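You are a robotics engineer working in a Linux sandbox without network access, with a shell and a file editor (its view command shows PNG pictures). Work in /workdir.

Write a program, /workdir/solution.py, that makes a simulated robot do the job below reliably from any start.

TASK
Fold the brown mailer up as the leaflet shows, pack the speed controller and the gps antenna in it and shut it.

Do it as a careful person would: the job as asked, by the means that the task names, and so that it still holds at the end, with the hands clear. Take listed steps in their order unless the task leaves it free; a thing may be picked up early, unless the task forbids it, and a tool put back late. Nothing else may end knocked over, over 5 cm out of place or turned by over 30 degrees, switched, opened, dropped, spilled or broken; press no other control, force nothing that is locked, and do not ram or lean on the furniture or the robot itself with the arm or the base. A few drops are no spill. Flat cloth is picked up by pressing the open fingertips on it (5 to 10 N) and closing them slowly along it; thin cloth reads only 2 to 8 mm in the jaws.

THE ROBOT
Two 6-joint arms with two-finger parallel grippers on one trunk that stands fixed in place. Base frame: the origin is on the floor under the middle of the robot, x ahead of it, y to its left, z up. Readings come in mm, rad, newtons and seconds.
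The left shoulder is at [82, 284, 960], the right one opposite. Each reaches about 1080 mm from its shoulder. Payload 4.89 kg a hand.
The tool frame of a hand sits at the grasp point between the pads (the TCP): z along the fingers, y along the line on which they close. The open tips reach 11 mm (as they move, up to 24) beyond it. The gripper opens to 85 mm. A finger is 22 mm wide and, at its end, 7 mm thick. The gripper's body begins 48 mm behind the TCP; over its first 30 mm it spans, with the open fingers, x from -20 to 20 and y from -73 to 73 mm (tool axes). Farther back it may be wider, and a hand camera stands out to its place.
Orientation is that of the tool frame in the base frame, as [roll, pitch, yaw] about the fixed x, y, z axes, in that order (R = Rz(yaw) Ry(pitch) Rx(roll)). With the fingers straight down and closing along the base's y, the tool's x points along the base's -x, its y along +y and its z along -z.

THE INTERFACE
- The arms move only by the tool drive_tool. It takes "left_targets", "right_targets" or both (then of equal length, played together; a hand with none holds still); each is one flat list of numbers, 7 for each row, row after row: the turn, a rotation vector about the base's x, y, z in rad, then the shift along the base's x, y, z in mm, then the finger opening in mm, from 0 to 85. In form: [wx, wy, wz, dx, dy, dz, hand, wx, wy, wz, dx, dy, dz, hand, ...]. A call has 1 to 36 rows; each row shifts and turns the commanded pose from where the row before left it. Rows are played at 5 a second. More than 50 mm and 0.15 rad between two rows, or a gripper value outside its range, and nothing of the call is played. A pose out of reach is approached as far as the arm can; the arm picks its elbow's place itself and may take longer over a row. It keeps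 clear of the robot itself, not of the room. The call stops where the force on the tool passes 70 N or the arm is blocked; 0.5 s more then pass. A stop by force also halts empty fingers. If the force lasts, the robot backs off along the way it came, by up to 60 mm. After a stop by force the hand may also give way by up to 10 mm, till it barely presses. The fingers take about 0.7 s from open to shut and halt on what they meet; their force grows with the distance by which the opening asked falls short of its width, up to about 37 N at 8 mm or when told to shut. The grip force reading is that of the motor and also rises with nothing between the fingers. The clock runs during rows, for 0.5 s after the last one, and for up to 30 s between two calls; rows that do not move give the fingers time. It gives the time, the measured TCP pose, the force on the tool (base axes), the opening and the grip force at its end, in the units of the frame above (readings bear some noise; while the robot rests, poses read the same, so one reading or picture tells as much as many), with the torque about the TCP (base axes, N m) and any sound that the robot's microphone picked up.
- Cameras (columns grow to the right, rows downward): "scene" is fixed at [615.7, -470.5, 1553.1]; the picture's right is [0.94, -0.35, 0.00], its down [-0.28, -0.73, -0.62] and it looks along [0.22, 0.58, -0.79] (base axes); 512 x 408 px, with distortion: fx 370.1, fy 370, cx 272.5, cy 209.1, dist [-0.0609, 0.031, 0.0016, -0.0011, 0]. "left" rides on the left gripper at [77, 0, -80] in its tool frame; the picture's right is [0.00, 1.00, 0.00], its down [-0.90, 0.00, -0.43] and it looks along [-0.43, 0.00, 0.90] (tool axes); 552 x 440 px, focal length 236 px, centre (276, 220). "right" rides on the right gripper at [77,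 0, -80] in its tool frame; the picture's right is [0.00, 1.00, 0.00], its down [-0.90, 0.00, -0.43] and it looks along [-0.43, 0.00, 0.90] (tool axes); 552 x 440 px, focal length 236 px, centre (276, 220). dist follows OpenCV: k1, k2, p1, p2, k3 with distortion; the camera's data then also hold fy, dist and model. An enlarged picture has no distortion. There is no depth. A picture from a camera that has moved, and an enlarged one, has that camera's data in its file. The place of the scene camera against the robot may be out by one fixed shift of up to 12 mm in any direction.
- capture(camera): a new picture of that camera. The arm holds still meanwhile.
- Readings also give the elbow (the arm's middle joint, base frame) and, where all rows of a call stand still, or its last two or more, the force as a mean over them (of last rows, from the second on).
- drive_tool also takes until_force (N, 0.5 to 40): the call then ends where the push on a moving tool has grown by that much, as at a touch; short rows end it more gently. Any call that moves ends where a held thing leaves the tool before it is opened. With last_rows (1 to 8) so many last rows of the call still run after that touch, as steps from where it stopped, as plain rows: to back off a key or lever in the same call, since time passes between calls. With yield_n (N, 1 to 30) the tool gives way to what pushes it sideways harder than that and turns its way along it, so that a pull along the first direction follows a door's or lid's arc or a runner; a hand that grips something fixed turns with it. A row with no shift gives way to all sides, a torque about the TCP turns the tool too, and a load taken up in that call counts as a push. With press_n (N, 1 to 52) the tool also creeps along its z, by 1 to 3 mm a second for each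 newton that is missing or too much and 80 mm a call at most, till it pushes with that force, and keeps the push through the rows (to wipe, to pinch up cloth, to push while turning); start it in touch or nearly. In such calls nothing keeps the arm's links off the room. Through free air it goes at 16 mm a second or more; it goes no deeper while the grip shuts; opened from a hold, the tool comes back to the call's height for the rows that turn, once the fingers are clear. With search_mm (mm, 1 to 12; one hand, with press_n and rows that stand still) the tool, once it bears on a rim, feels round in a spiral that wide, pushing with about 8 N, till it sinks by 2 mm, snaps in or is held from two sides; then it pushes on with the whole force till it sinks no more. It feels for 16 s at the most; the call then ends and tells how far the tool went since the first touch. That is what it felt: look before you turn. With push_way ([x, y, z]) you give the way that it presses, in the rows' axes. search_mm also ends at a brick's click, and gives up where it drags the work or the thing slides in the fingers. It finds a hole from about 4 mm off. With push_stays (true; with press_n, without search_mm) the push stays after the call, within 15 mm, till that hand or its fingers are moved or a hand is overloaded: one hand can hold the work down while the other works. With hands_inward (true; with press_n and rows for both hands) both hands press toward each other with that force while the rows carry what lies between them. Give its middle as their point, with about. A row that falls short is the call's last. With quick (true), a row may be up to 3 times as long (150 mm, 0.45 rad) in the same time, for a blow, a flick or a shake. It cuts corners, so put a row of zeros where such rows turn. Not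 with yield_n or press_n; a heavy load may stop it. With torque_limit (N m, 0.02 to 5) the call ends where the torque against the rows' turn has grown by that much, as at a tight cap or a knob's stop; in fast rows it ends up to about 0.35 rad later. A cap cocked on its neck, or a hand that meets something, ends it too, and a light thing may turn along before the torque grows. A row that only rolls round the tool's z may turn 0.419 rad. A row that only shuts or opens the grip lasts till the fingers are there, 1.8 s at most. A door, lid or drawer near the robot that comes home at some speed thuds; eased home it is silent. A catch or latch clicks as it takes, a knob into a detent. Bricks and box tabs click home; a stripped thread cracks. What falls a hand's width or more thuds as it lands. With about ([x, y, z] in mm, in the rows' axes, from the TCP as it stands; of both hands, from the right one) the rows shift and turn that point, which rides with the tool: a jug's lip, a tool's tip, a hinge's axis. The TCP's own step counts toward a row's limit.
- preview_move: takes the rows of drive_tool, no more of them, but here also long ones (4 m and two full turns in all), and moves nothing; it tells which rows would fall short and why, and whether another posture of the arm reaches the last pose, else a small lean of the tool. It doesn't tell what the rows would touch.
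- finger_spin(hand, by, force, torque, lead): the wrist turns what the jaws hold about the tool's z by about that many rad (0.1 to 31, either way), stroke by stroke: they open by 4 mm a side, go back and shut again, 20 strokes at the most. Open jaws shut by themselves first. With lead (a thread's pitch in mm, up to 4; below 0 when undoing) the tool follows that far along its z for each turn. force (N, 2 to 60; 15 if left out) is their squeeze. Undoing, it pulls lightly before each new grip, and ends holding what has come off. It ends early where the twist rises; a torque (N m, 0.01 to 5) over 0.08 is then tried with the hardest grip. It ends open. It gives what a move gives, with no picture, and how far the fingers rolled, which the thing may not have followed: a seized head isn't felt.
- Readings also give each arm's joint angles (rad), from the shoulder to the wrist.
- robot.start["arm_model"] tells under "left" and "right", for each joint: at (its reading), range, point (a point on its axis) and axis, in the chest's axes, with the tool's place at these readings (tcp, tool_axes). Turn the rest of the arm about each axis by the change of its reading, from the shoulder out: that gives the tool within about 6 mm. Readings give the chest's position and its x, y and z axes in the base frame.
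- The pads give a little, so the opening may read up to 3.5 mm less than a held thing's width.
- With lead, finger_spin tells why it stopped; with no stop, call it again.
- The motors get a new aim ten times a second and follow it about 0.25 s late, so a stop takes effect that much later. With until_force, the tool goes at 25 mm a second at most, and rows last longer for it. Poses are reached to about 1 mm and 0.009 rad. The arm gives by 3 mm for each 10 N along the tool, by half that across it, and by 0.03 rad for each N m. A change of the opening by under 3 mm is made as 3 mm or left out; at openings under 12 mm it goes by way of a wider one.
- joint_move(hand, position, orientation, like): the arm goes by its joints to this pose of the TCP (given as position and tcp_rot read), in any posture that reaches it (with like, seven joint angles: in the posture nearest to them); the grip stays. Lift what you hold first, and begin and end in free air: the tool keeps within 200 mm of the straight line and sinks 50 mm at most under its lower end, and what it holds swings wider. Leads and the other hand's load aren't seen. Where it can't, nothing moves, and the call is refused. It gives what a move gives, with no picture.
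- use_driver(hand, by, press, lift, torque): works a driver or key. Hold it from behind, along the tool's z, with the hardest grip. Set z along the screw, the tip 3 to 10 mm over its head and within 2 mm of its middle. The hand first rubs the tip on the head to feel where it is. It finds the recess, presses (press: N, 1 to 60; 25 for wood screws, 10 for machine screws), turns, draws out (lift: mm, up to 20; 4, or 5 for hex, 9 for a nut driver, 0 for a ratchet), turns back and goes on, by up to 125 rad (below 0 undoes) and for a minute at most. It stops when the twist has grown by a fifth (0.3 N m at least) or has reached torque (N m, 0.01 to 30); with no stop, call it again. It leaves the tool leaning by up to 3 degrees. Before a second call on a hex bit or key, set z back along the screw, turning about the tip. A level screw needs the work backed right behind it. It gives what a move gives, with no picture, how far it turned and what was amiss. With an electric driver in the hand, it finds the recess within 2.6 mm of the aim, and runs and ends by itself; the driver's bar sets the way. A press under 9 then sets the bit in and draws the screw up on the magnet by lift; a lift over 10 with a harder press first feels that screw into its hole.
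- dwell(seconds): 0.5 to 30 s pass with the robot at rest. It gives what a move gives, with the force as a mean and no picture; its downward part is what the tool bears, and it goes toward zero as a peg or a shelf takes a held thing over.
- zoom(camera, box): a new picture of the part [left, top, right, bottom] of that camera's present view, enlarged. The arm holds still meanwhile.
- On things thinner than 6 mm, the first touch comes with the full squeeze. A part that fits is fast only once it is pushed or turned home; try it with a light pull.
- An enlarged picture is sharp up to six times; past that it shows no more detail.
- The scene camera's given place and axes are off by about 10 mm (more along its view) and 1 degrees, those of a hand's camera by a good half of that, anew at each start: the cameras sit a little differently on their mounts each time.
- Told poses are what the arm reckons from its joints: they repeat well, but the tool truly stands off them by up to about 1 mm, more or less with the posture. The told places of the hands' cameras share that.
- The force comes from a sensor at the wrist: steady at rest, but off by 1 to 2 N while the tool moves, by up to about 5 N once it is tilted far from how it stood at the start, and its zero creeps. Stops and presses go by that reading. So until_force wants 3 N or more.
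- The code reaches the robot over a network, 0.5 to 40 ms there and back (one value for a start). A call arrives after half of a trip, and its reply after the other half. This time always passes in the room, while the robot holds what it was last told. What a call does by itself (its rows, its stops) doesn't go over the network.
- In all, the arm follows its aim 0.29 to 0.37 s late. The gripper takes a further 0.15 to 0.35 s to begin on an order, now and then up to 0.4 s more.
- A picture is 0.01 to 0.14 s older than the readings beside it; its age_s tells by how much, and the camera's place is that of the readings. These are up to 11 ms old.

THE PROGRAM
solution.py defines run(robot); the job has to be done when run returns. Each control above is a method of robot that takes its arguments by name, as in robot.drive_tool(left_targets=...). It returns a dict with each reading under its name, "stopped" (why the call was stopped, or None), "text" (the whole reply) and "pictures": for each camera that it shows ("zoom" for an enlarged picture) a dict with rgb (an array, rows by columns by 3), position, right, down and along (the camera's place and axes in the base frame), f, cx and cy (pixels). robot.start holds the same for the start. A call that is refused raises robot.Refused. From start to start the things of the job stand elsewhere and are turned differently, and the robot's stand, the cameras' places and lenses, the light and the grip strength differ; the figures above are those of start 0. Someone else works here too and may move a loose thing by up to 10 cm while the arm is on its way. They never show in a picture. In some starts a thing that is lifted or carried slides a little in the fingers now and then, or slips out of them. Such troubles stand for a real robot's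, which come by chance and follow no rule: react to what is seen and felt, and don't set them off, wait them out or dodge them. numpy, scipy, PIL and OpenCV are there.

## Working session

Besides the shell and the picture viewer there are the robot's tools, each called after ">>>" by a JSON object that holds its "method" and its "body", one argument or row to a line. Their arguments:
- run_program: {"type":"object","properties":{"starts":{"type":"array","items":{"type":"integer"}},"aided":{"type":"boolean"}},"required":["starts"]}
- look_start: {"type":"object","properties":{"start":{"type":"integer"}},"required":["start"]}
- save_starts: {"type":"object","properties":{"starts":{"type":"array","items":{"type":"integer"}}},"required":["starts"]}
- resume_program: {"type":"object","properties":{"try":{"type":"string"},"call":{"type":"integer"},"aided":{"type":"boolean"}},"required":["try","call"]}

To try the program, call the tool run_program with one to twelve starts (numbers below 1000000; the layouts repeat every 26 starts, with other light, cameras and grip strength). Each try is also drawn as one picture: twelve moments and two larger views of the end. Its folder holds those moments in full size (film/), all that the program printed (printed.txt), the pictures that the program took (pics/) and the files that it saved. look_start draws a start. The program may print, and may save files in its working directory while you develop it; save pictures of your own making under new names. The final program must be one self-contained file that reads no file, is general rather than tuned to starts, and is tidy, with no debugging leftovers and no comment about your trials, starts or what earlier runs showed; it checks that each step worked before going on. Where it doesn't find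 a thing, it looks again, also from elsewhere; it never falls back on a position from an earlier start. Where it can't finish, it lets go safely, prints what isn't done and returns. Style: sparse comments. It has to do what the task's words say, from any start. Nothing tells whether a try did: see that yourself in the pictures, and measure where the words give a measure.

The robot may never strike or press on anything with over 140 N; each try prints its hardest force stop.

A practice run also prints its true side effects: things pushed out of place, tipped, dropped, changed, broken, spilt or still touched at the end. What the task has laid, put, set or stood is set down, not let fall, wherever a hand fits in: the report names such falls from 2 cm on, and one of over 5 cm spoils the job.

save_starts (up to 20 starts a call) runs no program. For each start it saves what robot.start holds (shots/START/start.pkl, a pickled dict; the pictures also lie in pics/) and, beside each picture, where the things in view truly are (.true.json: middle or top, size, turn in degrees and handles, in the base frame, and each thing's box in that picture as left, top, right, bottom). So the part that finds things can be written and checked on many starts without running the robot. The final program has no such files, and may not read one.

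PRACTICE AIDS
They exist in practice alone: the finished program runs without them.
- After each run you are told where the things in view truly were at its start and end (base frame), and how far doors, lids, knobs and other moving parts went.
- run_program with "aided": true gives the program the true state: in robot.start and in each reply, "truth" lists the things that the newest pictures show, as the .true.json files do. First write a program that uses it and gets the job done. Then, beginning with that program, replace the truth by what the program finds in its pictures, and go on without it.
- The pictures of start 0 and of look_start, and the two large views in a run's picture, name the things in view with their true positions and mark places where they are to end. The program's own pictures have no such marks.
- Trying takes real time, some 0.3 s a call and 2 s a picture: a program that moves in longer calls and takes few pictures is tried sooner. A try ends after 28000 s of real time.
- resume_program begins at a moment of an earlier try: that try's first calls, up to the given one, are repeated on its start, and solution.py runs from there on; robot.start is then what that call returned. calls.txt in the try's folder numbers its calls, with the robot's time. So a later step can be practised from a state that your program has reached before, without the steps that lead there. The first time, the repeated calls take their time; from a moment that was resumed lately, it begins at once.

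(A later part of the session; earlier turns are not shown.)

```bash
cd /workdir; echo ------; cat dev/lib.py; echo ------; cat dev/mo.py; echo ------; cat dev/e12.py; cat dev/b.sh; cat dev/l.sh
```

```text
------
import numpy as np, cv2, pickle
from scipy.spatial.transform import Rotation as Rot
np.set_printoptions(precision=1, suppress=True, linewidth=200)
_LOG=open('log.txt','w')
def print(*a):
    _LOG.write(' '.join(str(x) for x in a)+'\n'); _LOG.flush()
A=lambda *v: np.array(v,float)
def Rz(d): return Rot.from_euler('z',d,degrees=True).as_matrix()
def Ry(d): return Rot.from_euler('y',d,degrees=True).as_matrix()
def Rx(d): return Rot.from_euler('x',d,degrees=True).as_matrix()
DOWN=np.diag([-1.,1,-1])
SH={'right front ear':'rfe','front wall':'FW','right outer wall':'row','right wall top':'rwt','right inner wall':'riw','left front ear':'lfe','right back ear':'rbe','left outer wall':'low','back wall':'BW','left wall top':'lwt','left inner wall':'liw','left back ear':'lbe','left lid wing':'lw','lid':'LID','right lid wing':'rw','tuck flap':'TF'}
class Bot:
    def __init__(s,robot):
        s.r=robot; s.p={}; s.R={}; s.w={}; s.n=0; s.last=robot.start; s.truth={}
        s.note(robot.start)
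        for h in ('left','right'): s.sync(h); s.w[h]=min(85.,max(0.,robot.start[h+'_width']))
    def note(s,r):
        if 'left_position' in r: s.last=r
        for t in r.get('truth',[]) or []: s.truth[t['name'].replace('brown mailer ','')]=t
    def sync(s,h):
        s.p[h]=A(*s.last[h+'_position']); s.R[h]=Rot.from_euler('xyz',s.last[h+'_tcp_rot']).as_matrix()
    def call(s,name,**k):
        r=getattr(s.r,name)(**k); s.n+=1; s.note(r); return r
    def path(s,step=40,turn=0.13,**kw):
        "left=[(p,R,w),...], right=[...]"
        way={h:kw.pop(h) for h in ('left','right') if h in kw}
        n=max(len(v) for v in way.values())
        rows={h:[] for h in way}; poses={h:[] for h in way}
        cur={h:(s.p[h],s.R[h],s.w[h]) for h in way}
        for i in range(n):
            seg={}; k=1
            for h,v in way.items():
                t=v[min(i,len(v)-1)]
                t=tuple(c if x is None else x for x,c in zip(t,cur[h]))
                d=np.asarray(t[0],float)-cur[h][0]; rv=Rot.from_matrix(t[1]@cur[h][1].T).as_rotvec()
                k=max(k,int(np.ceil(np.linalg.norm(d)/step-1e-6)),int(np.ceil(np.linalg.norm(rv)/turn-1e-6)))
                seg[h]=(d,rv,t)
            for h,(d,rv,t) in seg.items():
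                for j in range(1,k+1):
                    w=cur[h][2]+(t[2]-cur[h][2])*j/k
                    rows[h].append([*(rv/k),*(d/k),w])
                    poses[h].append((cur[h][0]+d*j/k,Rot.from_rotvec(rv*j/k).as_matrix()@cur[h][1],w))
                cur[h]=(np.asarray(t[0],float),t[1],t[2])
        N=len(next(iter(rows.values())))
        for a in range(0,N,36):
            r=s.call('drive_tool',**{h+'_targets':[float(x) for row in rows[h][a:a+36] for x in row] for h in way},**kw)
            for h in way: s.p[h],s.R[h],s.w[h]=poses[h][min(N,a+36)-1]
            odd=[l for l in r['text'].split('\n') if not any(l.startswith(k) for k in ('time_s','left_','right_','chest','left joints allow','right joints allow'))]
            odd=[l for l in odd if 'as much as was asked' not in l]
            if odd: print('  NOTE',s.n,*odd)
            if r['stopped'] or any('reach' in l or 'short' in l for l in odd):
                for h in way: s.sync(h)
                break
        return r
    def go(s,h,p=None,R=None,w=None,**kw): return s.path(**{h:[(p,R,w)]},**kw)
    def rel(s,h,d,**kw): return s.go(h,s.p[h]+A(*d),**kw)
    def grip(s,h,w): return s.go(h,w=w)
    def loc(s,p): return p
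    def rep(s,tag='',hs=('left','right')):
        L=s.last; o=f'[{s.n}] t={L["time_s"]} {tag}'
        for h in hs:
            e=Rot.from_matrix(Rot.from_euler('xyz',L[h+'_tcp_rot']).as_matrix()@s.R[h].T).as_rotvec()
            o+=f' | {h[0]} p={s.loc(A(*L[h+"_position"]))} e={A(*L[h+"_position"])-s.p[h]} {np.degrees(np.linalg.norm(e)):.1f}d F={A(*L[h+"_wrist_force"])} w={L[h+"_width"]}/{L[h+"_finger_force"]}'
        snd=[l for l in L['text'].split('\n') if 'sound' in l.lower() or 'heard' in l.lower()]
        print(o,*snd)
    def ang(s,r=None):
        r=r or s.last
        T={t['name'].replace('brown mailer ',''):t for t in r.get('truth',[]) or []}
        m=T.get('brown mailer')
        print('     ',(m['centre'],m['yaw'],m['tilt']) if m else None,' '.join(f'{SH[k]}={T[k]["now"]:.0f}' for k in SH if k in T and abs(T[k]['now'])>.5), '?'+','.join(SH[k] for k in SH if k not in T and k in s.truth and abs(s.truth[k]['now'])>2))
    def cap(s,c='scene'):
        r=s.call('capture',camera=c); s.ang(r); return r['pictures'][c]
    def zoom(s,c,box):
        r=s.call('zoom',camera=c,box=[float(b) for b in box]); s.ang(r); return r['pictures']['zoom']
    def look(s,p,size=300,c='scene'):
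        cam=s.r.start['pictures'][c] if c in s.r.start.get('pictures',{}) else s.scene
        d=A(*p)-cam['position']; z=d@cam['along']; u=cam['cx']+cam['f']*(d@cam['right'])/z; v=cam['cy']+cam['f']*(d@cam['down'])/z
        r=size/2*cam['f']/z; r=max(r,43)
        u=np.clip(u,r,512-r); v=np.clip(v,r*.8,408-r*.8)
        return s.zoom(c,[u-r,v-r*.8,u+r,v+r*.8])
    def frame(s):
        m=s.truth['brown mailer']; return A(m['centre'][0],m['centre'][1],740),Rz(m['yaw'])
    def setframe(s,c=None,M=None):
        if c is None: c,M=s.frame()
        s.c,s.M=c,M; s.loc=lambda p: s.M.T@(p-s.c)
    def P(s,tip,spin=0,lean=0,to=0,w=0,off=(0,0,0)):
        R=s.M@ori(spin,lean,to)
        return (s.c+s.M@A(*tip)-R@(A(0,0,tiplen(w))+A(*off)),R,w)
    def mv(s,h,*poses,**kw): return s.path(**{h:list(poses)},**kw)
    def tip(s,h):
        L=s.last; R=Rot.from_euler('xyz',L[h+'_tcp_rot']).as_matrix()
        return s.loc(A(*L[h+'_position'])+R[:,2]*tiplen(L[h+'_width']))
    def say(s,tag='',hs='lr'):
        L=s.last; o=f'[{s.n}] {L["time_s"]:.0f}s {tag}'
        for h in ('left','right'):
            if h[0] in hs: o+=f' | {h[0]} tip={s.tip(h)} e={s.M.T@(A(*L[h+"_position"])-s.p[h])} F={s.M.T@A(*L[h+"_wrist_force"])} w={L[h+"_width"]}'
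        print(o); s.ang()
D0=np.array([[0,-1,0],[-1,0,0],[0,0,-1.]])
def ori(spin=0,lean=0,to=0):
    a=np.radians(to)
    return Rot.from_rotvec(np.radians(lean)*A(-np.sin(a),np.cos(a),0)).as_matrix()@Rz(spin)@D0
def tiplen(w): return 11+np.sqrt(57.5**2-(37-(85.4-w)/2)**2)-44
cosd=lambda d: np.cos(np.radians(d)); sind=lambda d: np.sin(np.radians(d))
def hold(b,h,n=12,way=(0,0,-1),rows=6,stay=True):
    r=b.call('drive_tool',**{h+'_targets':[0,0,0,0,0,0,b.w[h]]*rows},press_n=n,push_way=[float(x) for x in way],push_stays=stay)
    odd=[l for l in r['text'].split('\n') if not any(l.startswith(k) for k in ('time_s','left_','right_','chest','left joints allow','right joints allow'))]
    if odd: print('  NOTE',b.n,*odd)
    b.sync(h)
------
def L(tip,spin=0,lean=0,to=0,w=0,off=(0,0,0)):
    R=ori(spin,lean,to); return (A(*tip)-R@(A(0,0,tiplen(w))+A(*off)),R,w)
def swing(pose,pt,axis,deg,up=0):
    Q=Rot.from_rotvec(np.radians(deg)*A(*axis)).as_matrix(); pt=A(*pt)
    return (pt+Q@(pose[0]-pt)+A(0,0,up),Q@pose[1],pose[2])
def fw(s,a=90,r=22,w=0,up=0,x=42,lean=0,back=0):
    return swing(L((s*x,-51.5,1.5+r),90*s,lean,90-90*s,w,off=(0,0,back)),(0,-51.5,1.5),(-1,0,0),a-90,up)
def ear(s,f,lam,spin=0):
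    "sweep of the ear on side s of wall f that leans out by lam"
    out=[]
    for phi,rho,h,az in ((-40,40,20,-10),(0,32,20,-5),(30,30,20,0),(60,30,20,5),(90,30,20,10),(115,32,19,15),(135,33,17,20),(156,33,14,25)):
        n=rho*sind(phi); x=80+rho*cosd(phi)
        y=51.5+h*sind(lam)-n*cosd(lam); z=1.5+h*cosd(lam)+n*sind(lam)
        to=-f*az
        out.append(L((s*x,f*y,max(z,13)),s*spin,45,to if s>0 else 180-to))
    p,R,w=out[0]; pre=[(p-100*R[:,2],R,w)]
    p,R,w=out[-1]; post=[(p+A(0,-f*8,0),R,w),(p+A(0,-f*8,0)-110*R[:,2],R,w)]
    return pre+out+post
def F(s,x,z,lean,w,y=0,spin=0,tilt=0):
    "pose by the inner finger's pad tip"
    return swing(L((s*x,y,z),s*spin,lean,90-90*s,w,off=(0,s*w/2,0)),(s*x,y,z),(1,0,0),tilt)
def sidewall(s,tilt=18,y=0):
    G=lambda x,z,l,w,sp:F(s,x,z,l,w,y,sp,tilt)
    up=[G(250,30,58,0,30),G(228,-20,58,0,30),G(192,-20,58,0,30)]
    up+=[G(83.3+103*cosd(a)+11*sind(a),1.5+103*sind(a)-11*cosd(a),l,0,sp) for a,l,sp in ((10,58,30),(30,55,30),(45,50,28),(60,45,25),(75,35,20),(90,25,15))]
    over=[G(75,100,20,10,12),G(58,92,10,35,8),G(47,78,0,60,3),G(44,64,0,60,3),G(43,45,0,60,3),G(47,30,0,52,3),G(55,22,0,40,3),G(64,20,0,28,3),G(70,20,0,19,3),G(74,20,0,12,3),G(77,20,0,6,3)]
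    return up,over
KB=A(0,51.5,1.5)
def fr(x,y,yaw,tilt=0,up=0):
    "frame with the back crease at x,y"
    M=Rz(yaw)@Rx(-tilt); return A(x,y,741.5+up)-M@KB,M
def put(f,q): return (f[0]+f[1]@q[0],f[1]@q[1],q[2])
KF=A(0,-51.5,1.5)
def arc(th,a,r,up=0):
    "front wall pinch with the base raised by th about the back crease and the wall folded by a"
    return swing(fw(-1,a,r),KB,(-1,0,0),th,up)
def blend(f,g,t,dyaw):
    "frame between f and g, turning about the blank's middle"
    m=A(0,50,0); M=Rz(dyaw*t)@f[1]; p=(1-t)*(f[0]+f[1]@m)+t*(g[0]+g[1]@m)
    return p-M@m,M
------
def run(robot):
    b=Bot(robot); b.scene=b.cap(); b.setframe(); E=630; r=26
    def mv(h,*q,**k): return b.mv(h,*[put((b.c,b.M),x) for x in q],**k)
    b.rel('left',(0,0,60))
    mv('left',L((-40,10,80),-90,20,180),L((-40,10,8),-90,20,180)); hold(b,'left',15); b.say('press')
    def low(y,z,w,a=35): return L((-42,y,z),-90,90-a,-90,w,off=(0,-w/2,0))
    print(low(0,0,30)[0], L((-42,0,0),-90,55,-90,30)[0])
    mv('right',L((0,-200,150),0,20,-90,30),low(-150,40,30),low(-122,-12,30),low(-99,-12,30)); b.say('under')
    mv('right',low(-97,0,30),low(-92,12,30),low(-86,22,30)); b.say('lift')
    P=fw(-1,35,r,0); 
    mv('right',low(-51.5-r*cosd(35)-1.5*sind(35),1.5+r*sind(35)-1.5*cosd(35),16),fw(-1,35,r,3),P,P); b.say('pinch'); b.cap('right')
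    mv('left',L((-40,10,90),-90,20,180)); b.go('left',A(650,420,950),DOWN)
    f=(b.c,b.M); g=fr(E+70,0,90)
    mv('right',*[fw(-1,a,r,up=.5) for a in range(40,91,5)]); b.say('90','r')
    dy=(90-np.degrees(np.arctan2(f[1][1,0],f[1][0,0])))%360
    b.mv('right',*[put(blend(f,g,t,dy),fw(-1,90,r,up=1)) for t in np.linspace(0,1,30)[1:]]); b.setframe(*g); b.say('spun','r')
    mv('left',L((100,100,120),90,30,15),L((45,92,40),90,30,15),L((45,92,10),90,30,15)); hold(b,'left',15); b.say('press')
    mv('right',*[arc(t,max(90-t,20),r) for t in range(5,46,5)]); b.say('45')
    mv('right',*[arc(t,max(90-t,20),r,-1) for t in range(50,91,5)]); b.say('90'); b.look(b.c,400)
    mv('left',L((70,105,50),90,30,15),L((260,130,150),90,30,15)); b.say('left')
    for t in (110,130,138,143): mv('right',arc(t-5,20,r,-1),arc(t,20,r,-1)); b.say(t,'r')
    mv('right',*[arc(t,max(90-t,20),r) for t in range(140,-1,-5)]); b.say('back','r'); b.look(b.c,400)
#!/bin/bash
cd /workdir; cat dev/lib.py "$@" > solution.py; python3 -c "import ast;ast.parse(open('solution.py').read())"
#!/bin/bash
cd /workdir; d=$(ls -dt runs/* | head -1); echo $d; f=$(find $d -name log.txt); cat $f | cut -c1-260; tail -5 $d/printed.txt; date +%H:%M:%S
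```

```bash
cd /workdir; ls; ls tries 2>/dev/null | head -50; cat tmp/c.py; cat dev/geo.py; cat dev/vis.py
```

```text
dev
pics
runs
shots
solution.py
start0
tmp
import sys; sys.path.insert(0,'/workdir/dev')
import os; os.chdir('/workdir/tmp')
src=open('/workdir/dev/lib.py').read().replace('def print(','def _print(')+open('/workdir/dev/mo.py').read()
exec(src)
from geo import clear,hand_gap,ik,render,polys,cloud,frames
LIM=np.array([[-2.967,2.967],[-1.658,1.954],[.035,2.862],[-1.152,4.764],[-2.967,2.967],[-3.054,3.054]])
def q(h,P):
    r=ik(h,P[0],P[1])
    if r is None: return 'OUT'
    j=r[0]; bad=(j<LIM[:,0]+.05)|(j>LIM[:,1]-.05)
    return str(np.degrees(j).round().astype(int))+(' LIMIT' if bad.any() else '')+' W='+str(r[1][-1].round())
def low(P):
    from geo import hand_pts
    return min((round(float(v[:,2].min()-740)),k) for k,v in hand_pts(P).items())
import numpy as np, cv2
from scipy.spatial.transform import Rotation as Rot
A=lambda *v: np.array(v,float)
def rot(ax,d): return Rot.from_rotvec(np.radians(d)*A(*ax)).as_matrix()
PAN={'base':(None,None,None,[(-83.3,-51.5),(83.3,-51.5),(83.3,51.5),(-83.3,51.5)]),
'FW':('base',(0,-51.5),(-1,0,0),[(-80,-51.5),(-80,-109.5),(80,-109.5),(80,-51.5)]),
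'BW':('base',(0,51.5),(1,0,0),[(-80,51.5),(80,51.5),(80,110.4),(-80,110.4)]),
'LID':('BW',(0,110.4),(1,0,0),[(-72,110.4),(72,110.4),(72,210.2),(-72,210.2)]),
'TF':('LID',(0,210.2),(1,0,0),[(-67,210.2),(67,210.2),(67,244),(62,255),(51,260),(-51,260),(-62,255),(-67,244)])}
for c,s in (('r',1),('l',-1)):
    m=lambda L:[(s*x,y) for x,y in L]; ax=(0,-s,0)
    ear=[(80,54.5),(122,54.5),(126,58),(126,92),(102,107),(80,108)]
    PAN[c+'fe']=('FW',(s*80,0),ax,m([(x,-y) for x,y in ear])); PAN[c+'be']=('BW',(s*80,0),ax,m(ear))
    PAN[c+'ow']=('base',(s*83.3,0),ax,m([(83.3,-52),(142.3,-52),(142.3,52),(83.3,52)]))
    PAN[c+'wt']=(c+'ow',(s*142.3,0),ax,m([(142.3,-48),(149,-48),(149,48),(142.3,48)]))
    PAN[c+'iw']=(c+'wt',(s*149,0),ax,m([(149,-48),(204,-45),(204,45),(149,48)]))
    PAN[c+'w']=('LID',(s*72,0),ax,m([(72,111),(80,113),(97,123),(110,137),(120,153),(120,183),(72,200)]))
def frames(ang,c=A(0,0,0),M=np.eye(3)):
    F={}
    for n,(par,pv,ax,poly) in PAN.items():
        if par is None: F[n]=(M,A(*c)); continue
        R0,t0=F[par]; R=rot(ax,ang.get(n,0)); p=A(*pv,1.5)
        F[n]=(R0@R,t0+R0@(p-R@p))
    return F
def polys(ang,c=A(0,0,0),M=np.eye(3)):
    return {n:np.array([(x,y,1.5) for x,y in PAN[n][3]])@R.T+t for n,(R,t) in frames(ang,c,M).items()}
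_S={}
for n,v in PAN.items():
    P=np.array(v[3],np.float32); g=np.stack(np.meshgrid(np.arange(-210,211,4.),np.arange(-112,262,4.)),-1).reshape(-1,2)
    g=g[[cv2.pointPolygonTest(P,(float(a),float(b)),False)>=0 for a,b in g]]
    e=np.vstack([np.linspace(P[i-1],P[i],int(np.linalg.norm(P[i-1]-P[i])/2)+2) for i in range(len(P))])
    g=np.vstack([g,e]); _S[n]=np.c_[g,np.full(len(g),1.5)]
def cloud(ang,c=A(0,0,0),M=np.eye(3)): return {n:_S[n]@R.T+t for n,(R,t) in frames(ang,c,M).items()}
def tiplen(w): return 11+np.sqrt(57.5**2-(37-(85.4-w)/2)**2)-44
def hand_parts(w):
    "(name, centre, axes, half sizes) in the tool frame"
    t=tiplen(w); I=np.eye(3); out=[]
    def bar(n,a,b,hx,ht):
        a,b=A(0,*a),A(0,*b); d=b-a; L=np.linalg.norm(d); z=d/L
        out.append((n,(a+b)/2,np.c_[A(1,0,0),np.cross(z,A(1,0,0)),z],A(hx,ht,L/2+ht*.6)))
    for s,k in ((1,'+'),(-1,'-')):
        out.append(('pad'+k,A(0,s*(w/2+3.6),t-18.75),I,A(11,3.6,18.75)))
        out.append(('back'+k,A(0,s*(w/2+10.2),t-26),I,A(8,3.2,19)))
        j=(s*(w/2+7.5),t-44.5); k2=(s*(w/2+25.5),t-51)
        d=np.clip((85.4-w)/85.4,0,1); el=(s*(30.6+31.7*np.cos(np.radians(-6.8+46*d))),-83.5+31.7*np.sin(np.radians(-6.8+46*d)))
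        bar('inner'+k,(s*13.2,-77.5),j,19.5,5.5); bar('foll'+k,j,k2,13.5,6); bar('coup'+k,k2,el,13.5,6); bar('drv'+k,el,(s*30.6,-83.5),10,6)
    out.append(('palm',A(0,0,-75),I,A(30,25,12))); out.append(('body',A(0,0,-100),I,A(33,42,18)))
    out.append(('cyl',A(0,0,-190),I,A(39,39,105)))
    out.append(('cam',A(84,0,-95),rot((0,1,0),-25.5),A(16,16,16))); out.append(('stalk',A(54,0,-112),rot((0,1,0),-25.5),A(24,7,7)))
    out.append(('plug',A(-48,0,-108),I,A(12,18,28)))
    return out
def sdf_parts(P,pose):
    p,R,w=pose; Q=(P-p)@R; o={}
    for n,c,ax,h in hand_parts(w):
        q=np.abs((Q-c)@ax)
        q=np.c_[np.hypot(q[:,0],q[:,1])-h[0],q[:,2]-h[2]] if n=='cyl' else q-h
        o[n]=np.linalg.norm(np.maximum(q,0),axis=1)+np.minimum(q.max(1),0)
    return o
_C=np.array([(i,j,k) for i in (-1,1) for j in (-1,1) for k in (-1,1)],float)
_G=np.array([(i,j,k) for i in np.linspace(-1,1,5) for j in np.linspace(-1,1,5) for k in np.linspace(-1,1,7) if max(abs(i),abs(j),abs(k))==1])
def part_pts(n,c,ax,h,dense=True):
    if n=='cyl': return c+np.array([(h[0]*np.cos(a),h[0]*np.sin(a),z) for a in np.linspace(0,6.283,16,endpoint=False) for z in np.linspace(-h[2],h[2],12 if dense else 2)])
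    return c+((_G if dense else _C)*h)@ax.T
def hand_pts(pose): 
    p,R,w=pose; return {q[0]:part_pts(*q)@R.T+p for q in hand_parts(w)}
def clear(pose,ang,c=A(0,0,0),M=np.eye(3),lim=4):
    out=[]
    for n,P in cloud(ang,c,M).items():
        for k,d in sdf_parts(P,pose).items():
            if d.min()-1.5<lim: out.append((round(float(d.min()-1.5),1),n,k))
    for k,P in hand_pts(pose).items():
        if P[:,2].min()-c[2]<lim: out.append((round(float(P[:,2].min()-c[2]),1),'table',k))
    return sorted(out)
def hand_gap(a,b):
    return min((round(float(d.min()),1),n,k) for n,P in hand_pts(a).items() for k,d in sdf_parts(P,b).items())
def ik(h,p,R):
    "joint angles (q1,q2,q4,q5,q6,q7) in the start posture's branch; None if out of reach; also points"
    if h=='right':
        S=np.diag([1.,-1,1]); r=ik('left',S@p,S@R@S)
        return r and (r[0],[S@x for x in r[1]])
    B=A(60,420,960); z=R[:,2]; W=p-242*z; d=W-B; rr=np.hypot(d[0],d[1])
    psi=np.arctan2(d[1],d[0])+np.arcsin(134/rr); er=A(np.cos(psi),np.sin(psi),0); el=A(-np.sin(psi),np.cos(psi),0); ez=A(0,0,1)
    beta=np.arctan2(-z@er,-z@ez); a=er*np.cos(beta)-ez*np.sin(beta); n=-ez*np.cos(beta)-er*np.sin(beta)
    q6=np.pi/2+np.arctan2(np.cross(n,z)@a,n@z)
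    V=d-100*a; x,y=V@er,V@ez; c4=(x*x+y*y-425**2-392**2)/(2*425*392)
    if c4>1: return None
    q4=np.arccos(c4); q2=np.arctan2(x,y)-np.arctan2(392*np.sin(q4),425+392*c4)
    q7=np.arctan2(np.cross(-a,R[:,0])@-z,-a@R[:,0])
    E=B+425*(np.sin(q2)*er+np.cos(q2)*ez); W1=B+x*er+y*ez
    return A(-psi,q2,q4,q2+q4-beta,q6,q7),[B-138*el,E-138*el,E-7*el,W1-7*el,W1-134*el,W]
def render(views,size=420):
    "views: list of (ang,[poses],(azimuth,elevation),label) in the mailer frame"
    ims=[]
    for ang,poses,(az,el),label in views:
        im=np.full((size,size,3),235,np.uint8); V=rot((1,0,0),el-90)@rot((0,0,1),-az); sc=size/470
        it=[]
        for n,P in polys(ang).items():
            it+= [((P@V.T)[:,2].mean(),P@V.T,(120,165,205))]
        for i,(p,R,w) in enumerate(poses):
            for q in hand_parts(w):
                Q=(part_pts(*q,dense=False)@R.T+p)@V.T; it.append((Q[:,2].mean(),Q,((200,120,90),(90,170,90))[i%2]))
        for _,Q,col in sorted(it,key=lambda t:t[0]):
            uv=cv2.convexHull(np.c_[size/2+Q[:,0]*sc,size*.72-Q[:,1]*sc].astype(np.int32))
            o=im.copy(); cv2.fillPoly(o,[uv],col); im=cv2.addWeighted(o,.6,im,.4,0); cv2.polylines(im,[uv],True,(40,40,40),1)
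        cv2.putText(im,str(label),(4,14),0,.45,(0,0,200)); ims.append(im)
    while len(ims)%4: ims.append(ims[0]*0)
    cv2.imwrite('/workdir/tmp/g.png',np.vstack([np.hstack(ims[i:i+4]) for i in range(0,len(ims),4)]))
import numpy as np, cv2, json, pickle
from PIL import Image
def loadpic(f):
    c=json.load(open(f.replace('.png','.json'))); c={k:(np.array(v) if isinstance(v,list) else v) for k,v in c.items()}
    c['rgb']=np.array(Image.open(f).convert('RGB')); return c
def project(c,P):
    d=np.asarray(P,float)-c['position']; z=d@c['along']; x=d@c['right']/z; y=d@c['down']/z
    if 'dist' in c:
        k1,k2,p1,p2,k3=c['dist']; r2=x*x+y*y; g=1+k1*r2+k2*r2**2+k3*r2**3
        x,y=x*g+2*p1*x*y+p2*(r2+2*x*x), y*g+p1*(r2+2*y*y)+2*p2*x*y
    uv=np.stack([c['cx']+c['f']*x,c['cy']+c.get('fy',c['f'])*y],-1); uv[z<=0]=-1e4
    return uv
def rect(c,o,ex,ey,nx,ny):
    j,i=np.meshgrid(np.arange(nx),np.arange(ny))
    P=np.array(o)+j[...,None]*np.array(ex)+i[...,None]*np.array(ey)
    uv=project(c,P).astype(np.float32)
    return cv2.remap(c['rgb'],uv[...,0],uv[...,1],cv2.INTER_CUBIC)
```

```bash
cd /workdir; sed -i '/print(low(0,0,30)/d' dev/e12.py; dev/b.sh dev/mo.py dev/e12.py; ls runs; ls runs/012_start21 | head; ls start0/pics
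```

```text
003_start21
004_start21
005_start21
006_start21
007_start21
008_start21
009_start21
010_start21
011_start21
012_start21
013_start21
014_start21
015_start21
016_start21
017_start21
018_start21
019_start21
calls.txt
film
film.png
log.txt
pics
printed.txt
solution.py
000_left.json
000_left.png
000_right.json
000_right.png
000_scene.json
000_scene.png
```

>>> {"method": "resume_program", "body": {
  "try": "012_start21",
  "call": 30,
  "aided": true
}}

```text
start 21: the program ran to its end; ended at 110 s after 24 calls; force stops 0; side effects: rp mailer front is still touched; picture: runs/020_start21/film.png
truly, at the start (base frame, mm): brown mailer middle [763.0, -111.0, 741.0], turned -99.0 degrees; speed controller middle [878.0, 175.0, 748.0], turned -142.0 degrees; brown mailer inside top [767.0, -112.0, 743.0], turned -99.0 degrees; gps antenna middle [714.0, -391.0, 748.0], turned 34.0 degrees
truly, at the end (base frame, mm): brown mailer middle [750.0, 1.0, 741.0], turned 90.0 degrees; speed controller middle [878.0, 202.0, 748.0], turned -173.0 degrees; brown mailer inside top [746.0, 1.0, 743.0], turned 90.0 degrees; gps antenna middle [714.0, -391.0, 748.0], turned 34.0 degrees; brown mailer front wall middle [802.0, 1.0, 771.0], turned to 88.9 degrees (shut 90.0, open 0.0); brown mailer left front ear middle [802.0, -101.0, 770.0], turned to 0.2 degrees (shut 90.0, open 0.0); brown mailer left outer wall middle [750.0, -112.0, 742.0], turned to 0.3 degrees (shut 90.0, open 0.0); brown mailer left wall top middle [750.0, -145.0, 742.0], turned to 0.0 degrees (shut 90.0, open 0.0); brown mailer back wall middle [673.0, 1.0, 757.0], turned to 32.0 degrees (shut 90.0, open 0.0); brown mailer left back ear middle [675.0, -101.0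, 757.0], turned to 0.4 degrees (shut 90.0, open 0.0); brown mailer right front ear middle [802.0, 104.0, 770.0], turned to -0.5 degrees (shut 90.0, open 0.0); brown mailer left inner wall middle [750.0, -177.0, 742.0], turned to 0.0 degrees (shut 90.0, open 0.0); brown mailer right outer wall middle [750.0, 114.0, 742.0], turned to 0.0 degrees (shut 90.0, open 0.0); brown mailer right back ear middle [675.0, 104.0, 757.0], turned to 0.6 degrees (shut 90.0, open 0.0); brown mailer lid middle [606.0, 1.0, 799.0], turned to -0.5 degrees (shut 90.0, open 0.0); brown mailer left lid wing middle [606.0, -92.0, 799.0], turned to 0.2 degrees (shut 90.0, open 0.0)
truly, parts that move: brown mailer front wall turns from 90 (shut) to 0 (open) degrees: 0.2 at the start, 0.2 to 110.9 on the way, 88.9 at the end; brown mailer back wall turns from 90 (shut) to 0 (open) degrees: 0 at the start, 0 to 82.4 on the way, 32 at the end; brown mailer right outer wall turns from 90 (shut) to 0 (open) degrees: 0.1 at the start, -1.1 to 0.5 on the way, 0 at the end; brown mailer left outer wall turns from 90 (shut) to 0 (open) degrees: 0.1 at the start, 0 to 0.3 on the way, 0.3 at the end; brown mailer right front ear turns from 90 (shut) to 0 (open) degrees: 0 at the start, -0.5 to 0 on the way, -0.5 at the end; brown mailer left front ear turns from 90 (shut) to 0 (open) degrees: 0.2 at the start, 0.2 to 0.2 on the way, 0.2 at the end; brown mailer right back ear turns from 90 (shut) to 0 (open) degrees: 0 at the start, 0 to 0.6 on the way, 0.6 at the end; brown mailer left back ear turns from 90 (shut) to 0 (open) degrees: 0.3 at the start, 0.3 to 0.4 on the way, 0.4 at the end
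```

```bash
cd /workdir; dev/l.sh
```

```text
runs/020_start21
      ([711.0, -52.0, 741.0], -101.0, 0)  ?
[4] 56s press | l tip=[-39.6   7.2   6. ] e=[0. 0. 0.] F=[-1.1 -5.2 16.8] w=0.0 | r tip=[195.5  26.6 135. ] e=[ 0.1 -0.3  0.3] F=[0.6 0.5 0. ] w=0.0
      ([711.0, -52.0, 741.0], -101.0, 0)  ?
[5] 61s under | l tip=[-39.5   7.4   6. ] e=[0.1 0.2 0. ] F=[-1.  -4.7 14.7] w=0.0 | r tip=[-41.9 -90.6  -0.3] e=[ 0.1 -0.2 -0.5] F=[-1.6 -1.7 -1.3] w=29.6
      ([711.0, -52.0, 741.0], -101.0, 0)  ?
[6] 62s lift | l tip=[-39.5   8.6   6.1] e=[0.  1.3 0.1] F=[-1.6 -1.7 14.6] w=0.0 | r tip=[-41.8 -79.2  33.1] e=[ 0.1 -1.8 -1.1] F=[-2.4 -5.5 -4.2] w=30.4
      ([712.0, -52.0, 741.0], -101.0, 0) FW=30 ?
[7] 69s pinch | l tip=[-39.4   9.6   6. ] e=[0.2 2.3 0. ] F=[-1.1  0.9 14.8] w=0.0 | r tip=[-41.9 -73.8  17. ] e=[ 0.1 -1.2  0.6] F=[-1.5 -3.7  0. ] w=3.6
      ([713.0, -53.0, 741.0], -101.0, 0) FW=33 ?
      ([713.0, -53.0, 741.0], -101.0, 0) FW=33 ?
[11] 77s 90 | r tip=[-42.1 -51.1  30.3] e=[-0.1  0.2  2.6] F=[ 0.8 -0.3  4.5] w=6.8
      ([718.0, -54.0, 741.0], -101.0, 0) FW=81 ?
[12] 83s spun | r tip=[-41.3 -51.   28.8] e=[0.7 0.4 0.5] F=[-0.4  0.7  0.8] w=3.6
      ([749.0, 1.0, 742.0], 90.0, 0) FW=87 ?
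[14] 89s press | l tip=[45.  91.1  7.7] e=[0. 0. 0.] F=[ 3.2  4.1 15.1] w=0.0 | r tip=[-41.8 -50.9  28.9] e=[0.2 0.6 0.5] F=[-2.  -0.1  1. ] w=3.1
      ([750.0, 0.0, 742.0], 90.0, 0) FW=88 rbe=1 LID=1 ?
[15] 92s 45 | l tip=[45.  91.1  7.8] e=[0.  0.  0.1] F=[ 3.6  4.2 15.7] w=0.0 | r tip=[-41.6 -21.6  99.7] e=[ 0.4 -0.2 -0.5] F=[-1.1 -1.9 -2.9] w=2.9
      ([736.0, 0.0, 777.0], 90.0, 43) FW=48 rbe=1 BW=43 LID=1 ?
[16] 94s 90 | l tip=[44.4 91.9  7.7] e=[-0.7  1.   0. ] F=[ 1.6  6.4 15.1] w=0.0 | r tip=[-43.1  59.4 128. ] e=[-1.  -0.7  0.2] F=[-3.2 -5.6 -0.7] w=6.8
      ([702.0, -2.0, 793.0], 87.0, 83) FW=35 rbe=1 BW=82 LID=1 ?
      ([702.0, -2.0, 793.0], 87.0, 83) FW=35 rbe=1 BW=82 LID=1 ?
[18] 96s left | l tip=[261.3 131.  143.7] e=[ 1.3  1.1 -6.3] F=[ 1.4  0.8 -1.8] w=0.0 | r tip=[-41.4  60.6 128. ] e=[0.6 0.3 0.1] F=[ 0.1  0.3 -1. ] w=2.9
      ([675.0, 1.0, 797.0], 90.0, 61) FW=48 row=-1 rbe=1 BW=36 ?
[19] 98s 110 | r tip=[-41.2 103.7 119.2] e=[0.8 0.5 2. ] F=[ 1.5 -0.4  2.6] w=3.1
      ([648.0, 1.0, 790.0], 90.0, 70) FW=61 rbe=1 BW=35 ?
[20] 100s 130 | r tip=[-41.6 140.3 102.7] e=[0.3 0.8 9.6] F=[ 3.5  0.  20. ] w=12.5
      ([635.0, 1.0, 793.0], 90.0, 84) FW=88 rbe=1 BW=35 ?
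[21] 102s 138 | r tip=[-41.5 153.8  89.7] e=[0.4 2.2 9.6] F=[ 2.9  3.6 22.1] w=18.5
      ([628.0, 1.0, 793.0], 90.0, 91) FW=102 rbe=1 BW=35 ?
[22] 104s 143 | r tip=[-41.3 161.1  80.3] e=[0.6 2.8 9.1] F=[ 4.4  5.7 21.8] w=22.1
      ([623.0, 1.0, 792.0], 90.0, 97) FW=111 BW=35 ?
[23] 110s back | r tip=[-41.7 -51.   35.4] e=[0.3 0.5 8.1] F=[-1.2  3.3 15.6] w=3.1
      ([750.0, 1.0, 741.0], 90.0, 0) FW=89 rbe=1 BW=32 ?
      ([750.0, 1.0, 741.0], 90.0, 0) FW=89 rbe=1 BW=32 ?
15:21:31
```

View /workdir/runs/020_start21/film.png

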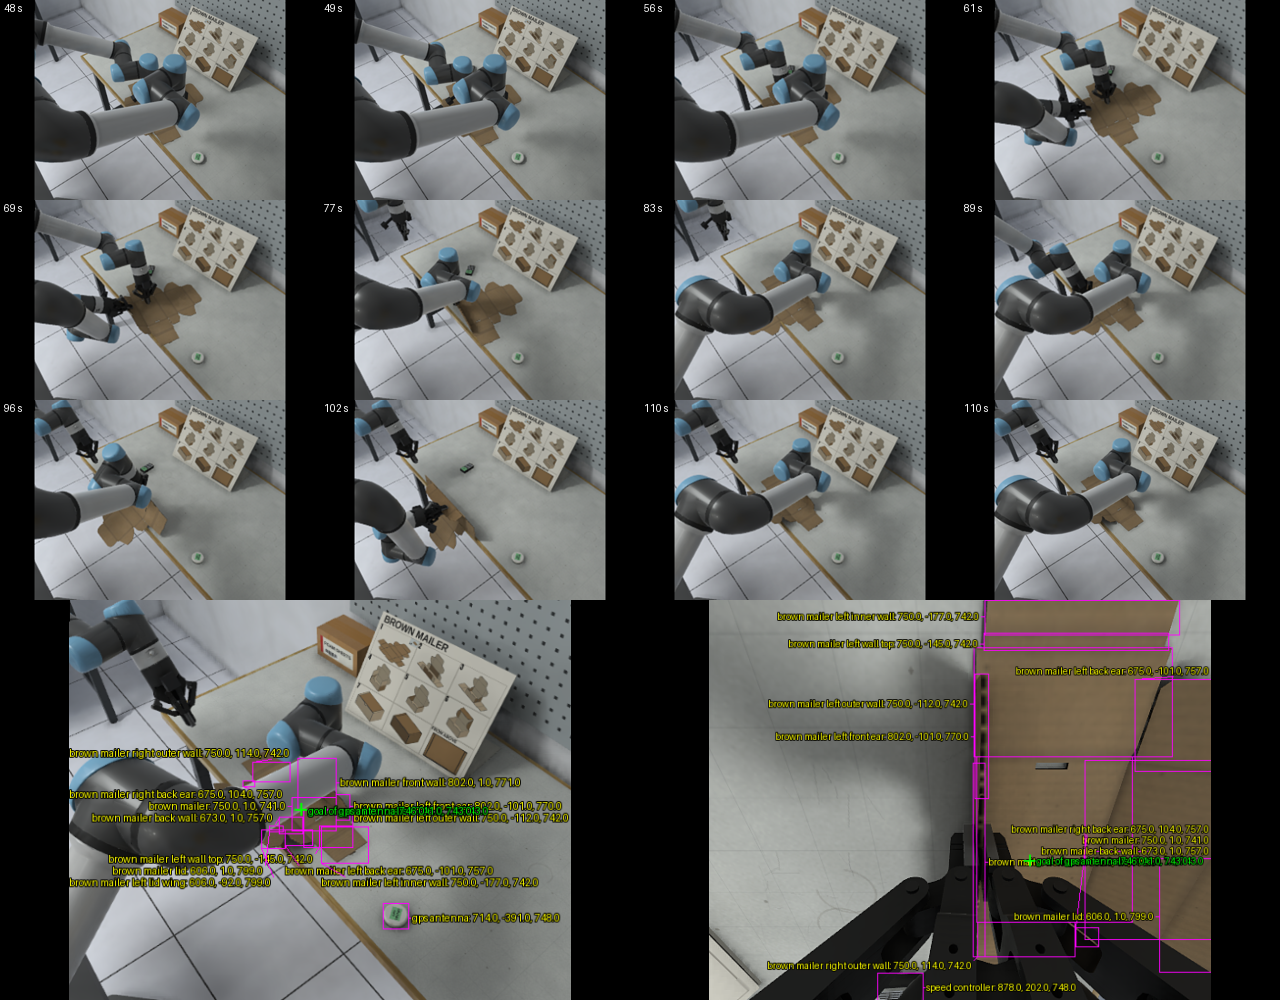

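```bash
cd /workdir; for r in 009 010 011 013 014 015; do echo == $r; grep -E "FW=|BW=" runs/${r}_start21/log.txt | cut -c1-110 | awk '{$1="";$2="";$3=""; print}' | uniq | tr '\n' ';' | cut -c1-1500; echo; done
```

```text
== 009
   -101.0, 0) rfe=0 FW=0 row=0 rwt=0 riw=0 lfe=0 rbe=0 low=0 BW=0 liw=0 lbe=0 lw=0;   -101.0, 0) rfe=0 FW=-0 row=0 rwt=0 riw=0 lfe=0 rbe=0 low=0 BW=0 liw=0 lbe=0 lw=0;   -100.0, 0) rfe=0 FW=3 row=0 rwt=0 riw=0 lfe=0 rbe=0 low=0 BW=0 liw=0 lbe=0 lw=0;   -100.0, 0) rfe=0 FW=7 row=0 rwt=0 riw=0 lfe=0 rbe=0 low=0 BW=0 liw=0 lbe=0 lw=0;   -100.0, 0) rfe=0 FW=-0 row=0 rwt=0 riw=0 lfe=0 rbe=0 low=0 BW=0 liw=0 lbe=0 lw=0;

== 010
   -101.0, 0) rfe=0 FW=0 row=0 rwt=0 riw=0 lfe=0 rbe=0 low=0 BW=0 liw=0 lbe=0 lw=0;   -101.0, 0) rfe=0 FW=0 row=0 rwt=0 lfe=0 low=0 BW=0 lwt=0 liw=0 lbe=0 lw=0 LID=-0;   -101.0, 0) rfe=0 FW=0 row=0 lfe=0 rbe=0 low=0 BW=0 lwt=0 liw=0 lbe=0 lw=0 LID=-0;   -101.0, 0) rfe=0 FW=-0 row=0 rwt=0 lfe=0 low=0 BW=0 lwt=0 liw=0 lbe=0 lw=0 LID=-;   -101.0, 0) rfe=0 FW=-0 row=0 lfe=0 rbe=0 low=0 BW=0 lwt=0 liw=0 lbe=0 lw=0 LID=-;   -101.0, 0) rfe=0 FW=-0 row=0 rwt=0 lfe=0 low=0 BW=0 lwt=0 liw=0 lbe=0 lw=0 LID=-;   -101.0, 0) rfe=0 FW=-0 row=0 lfe=0 rbe=0 low=0 BW=0 lwt=0 liw=0 lbe=0 lw=0 LID=-;   -101.0, 0) rfe=0 FW=-0 row=0 rwt=0 lfe=0 low=0 BW=0 lwt=0 liw=0 lbe=0 lw=0 LID=-;   -101.0, 0) rfe=0 FW=-0 row=0 lfe=0 rbe=0 low=0 BW=0 lwt=0 liw=0 lbe=0 lw=0 LID=-;

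== 011
   -101.0, 0) FW=1 unseen: lwt,rw,TF;   -101.0, 0) FW=1 unseen: riw,lwt,TF;   -101.0, 0) FW=1 unseen: lwt,rw,TF;   -100.0, 0) FW=1 unseen: lwt,rw,TF;   -100.0, 0) FW=1 unseen: riw,lwt,TF;   -100.0, 0) FW=1 unseen: lwt,rw,TF;   -99.0, 0) FW=1 row=1 unseen: lwt,rw,TF;   -99.0, 0) FW=1 row=1 unseen: riw,lwt,TF;

== 013
   -101.0, 2) FW=27 BW=2 ?;   -101.0, 4) FW=4 ?;   -101.0, 1) FW=58 BW=1 ?;   -101.0, 9) FW=15 ?;   -101.0, 0) FW=89 ?;   -101.0, 0) FW=35 ?;   -101.0, 0) FW=109 ?;   -101.0, 0) FW=55 ?;   -101.0, 0) FW=124 ?;   -101.0, 0) FW=70 ?;   -101.0, 1) rfe=-3 FW=138 lfe=-3 BW=1 ?;   -101.0, 0) rfe=-1 FW=85 lfe=-1 ?;   -101.0, 0) rfe=-1 FW=71 lfe=-1 ?;

== 014
   -90.0, 0) FW=70 ?;   -90.0, 0) FW=62 ?;   -86.0, 0) rfe=-2 FW=136 lfe=-2 ?;   -86.0, 0) rfe=-71 FW=159 lfe=-71 ?;   -86.0, 0) rfe=-78 FW=161 lfe=-78 ?;   -86.0, 81) rfe=-79 FW=162 row=3 lfe=-79 BW=81 ?;   -165.0, 150) rfe=-78 FW=161 lfe=-78 rbe=-9 low=-12 BW=139 LID=12 ?;   -165.0, 150) rfe=-78 FW=160 lfe=-78 rbe=-9 low=-12 BW=139 LID=12 ?;   -165.0, 153) rfe=-78 FW=161 lfe=-78 rbe=-6 low=-12 BW=137 LID=17 ?;   -165.0, 157) rfe=-77 FW=161 lfe=-77 rbe=-1 low=-12 BW=134 LID=23 TF=1 ?;   -90.0, 2) rfe=-79 FW=162 row=1 lfe=-79 rbe=1 BW=66 LID=5 ?;

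== 015
   -90.0, 0) rfe=-6 FW=140 lfe=-6 ?;   -90.0, 0) rfe=-13 FW=144 lfe=-13 ?;   -90.0, 0) rfe=-18 FW=145 lfe=-18 ?;   -90.0, 53) rfe=-8 FW=53 lfe=-8 BW=-2 ?;   -90.0, 40) rfe=-8 FW=58 lfe=-8 BW=-2 ?;   -90.0, 47) rfe=-8 FW=61 lfe=-8 BW=-2 ?;   -90.0, 47) rfe=-8 FW=60 lfe=-8 BW=-1 ?;   -90.0, 48) rfe=-8 FW=61 lfe=-8 BW=-2 ?;   -90.0, 32) rfe=-8 FW=35 lfe=-8 ?;   -90.0, 10) rfe=-8 FW=21 lfe=-8 BW=2 ?;   -90.0, 21) rfe=-8 FW=69 lfe=-8 BW=4 LID=4 ?;   -90.0, 21) rfe=-8 FW=69 lfe=-8 BW=4 ?LID;   -165.0, 28) rfe=-8 FW=111 lfe=-8 BW=23 ?LID;   -165.0, 27) rfe=-8 FW=120 row=3 lfe=-8 low=3 BW=27 ?LID;   -91.0, 30) rfe=-8 FW=29 lfe=-8 low=1 BW=8 ?LID;   -92.0, 5) rfe=-8 FW=41 lfe=-8 BW=7 ?LID;
```

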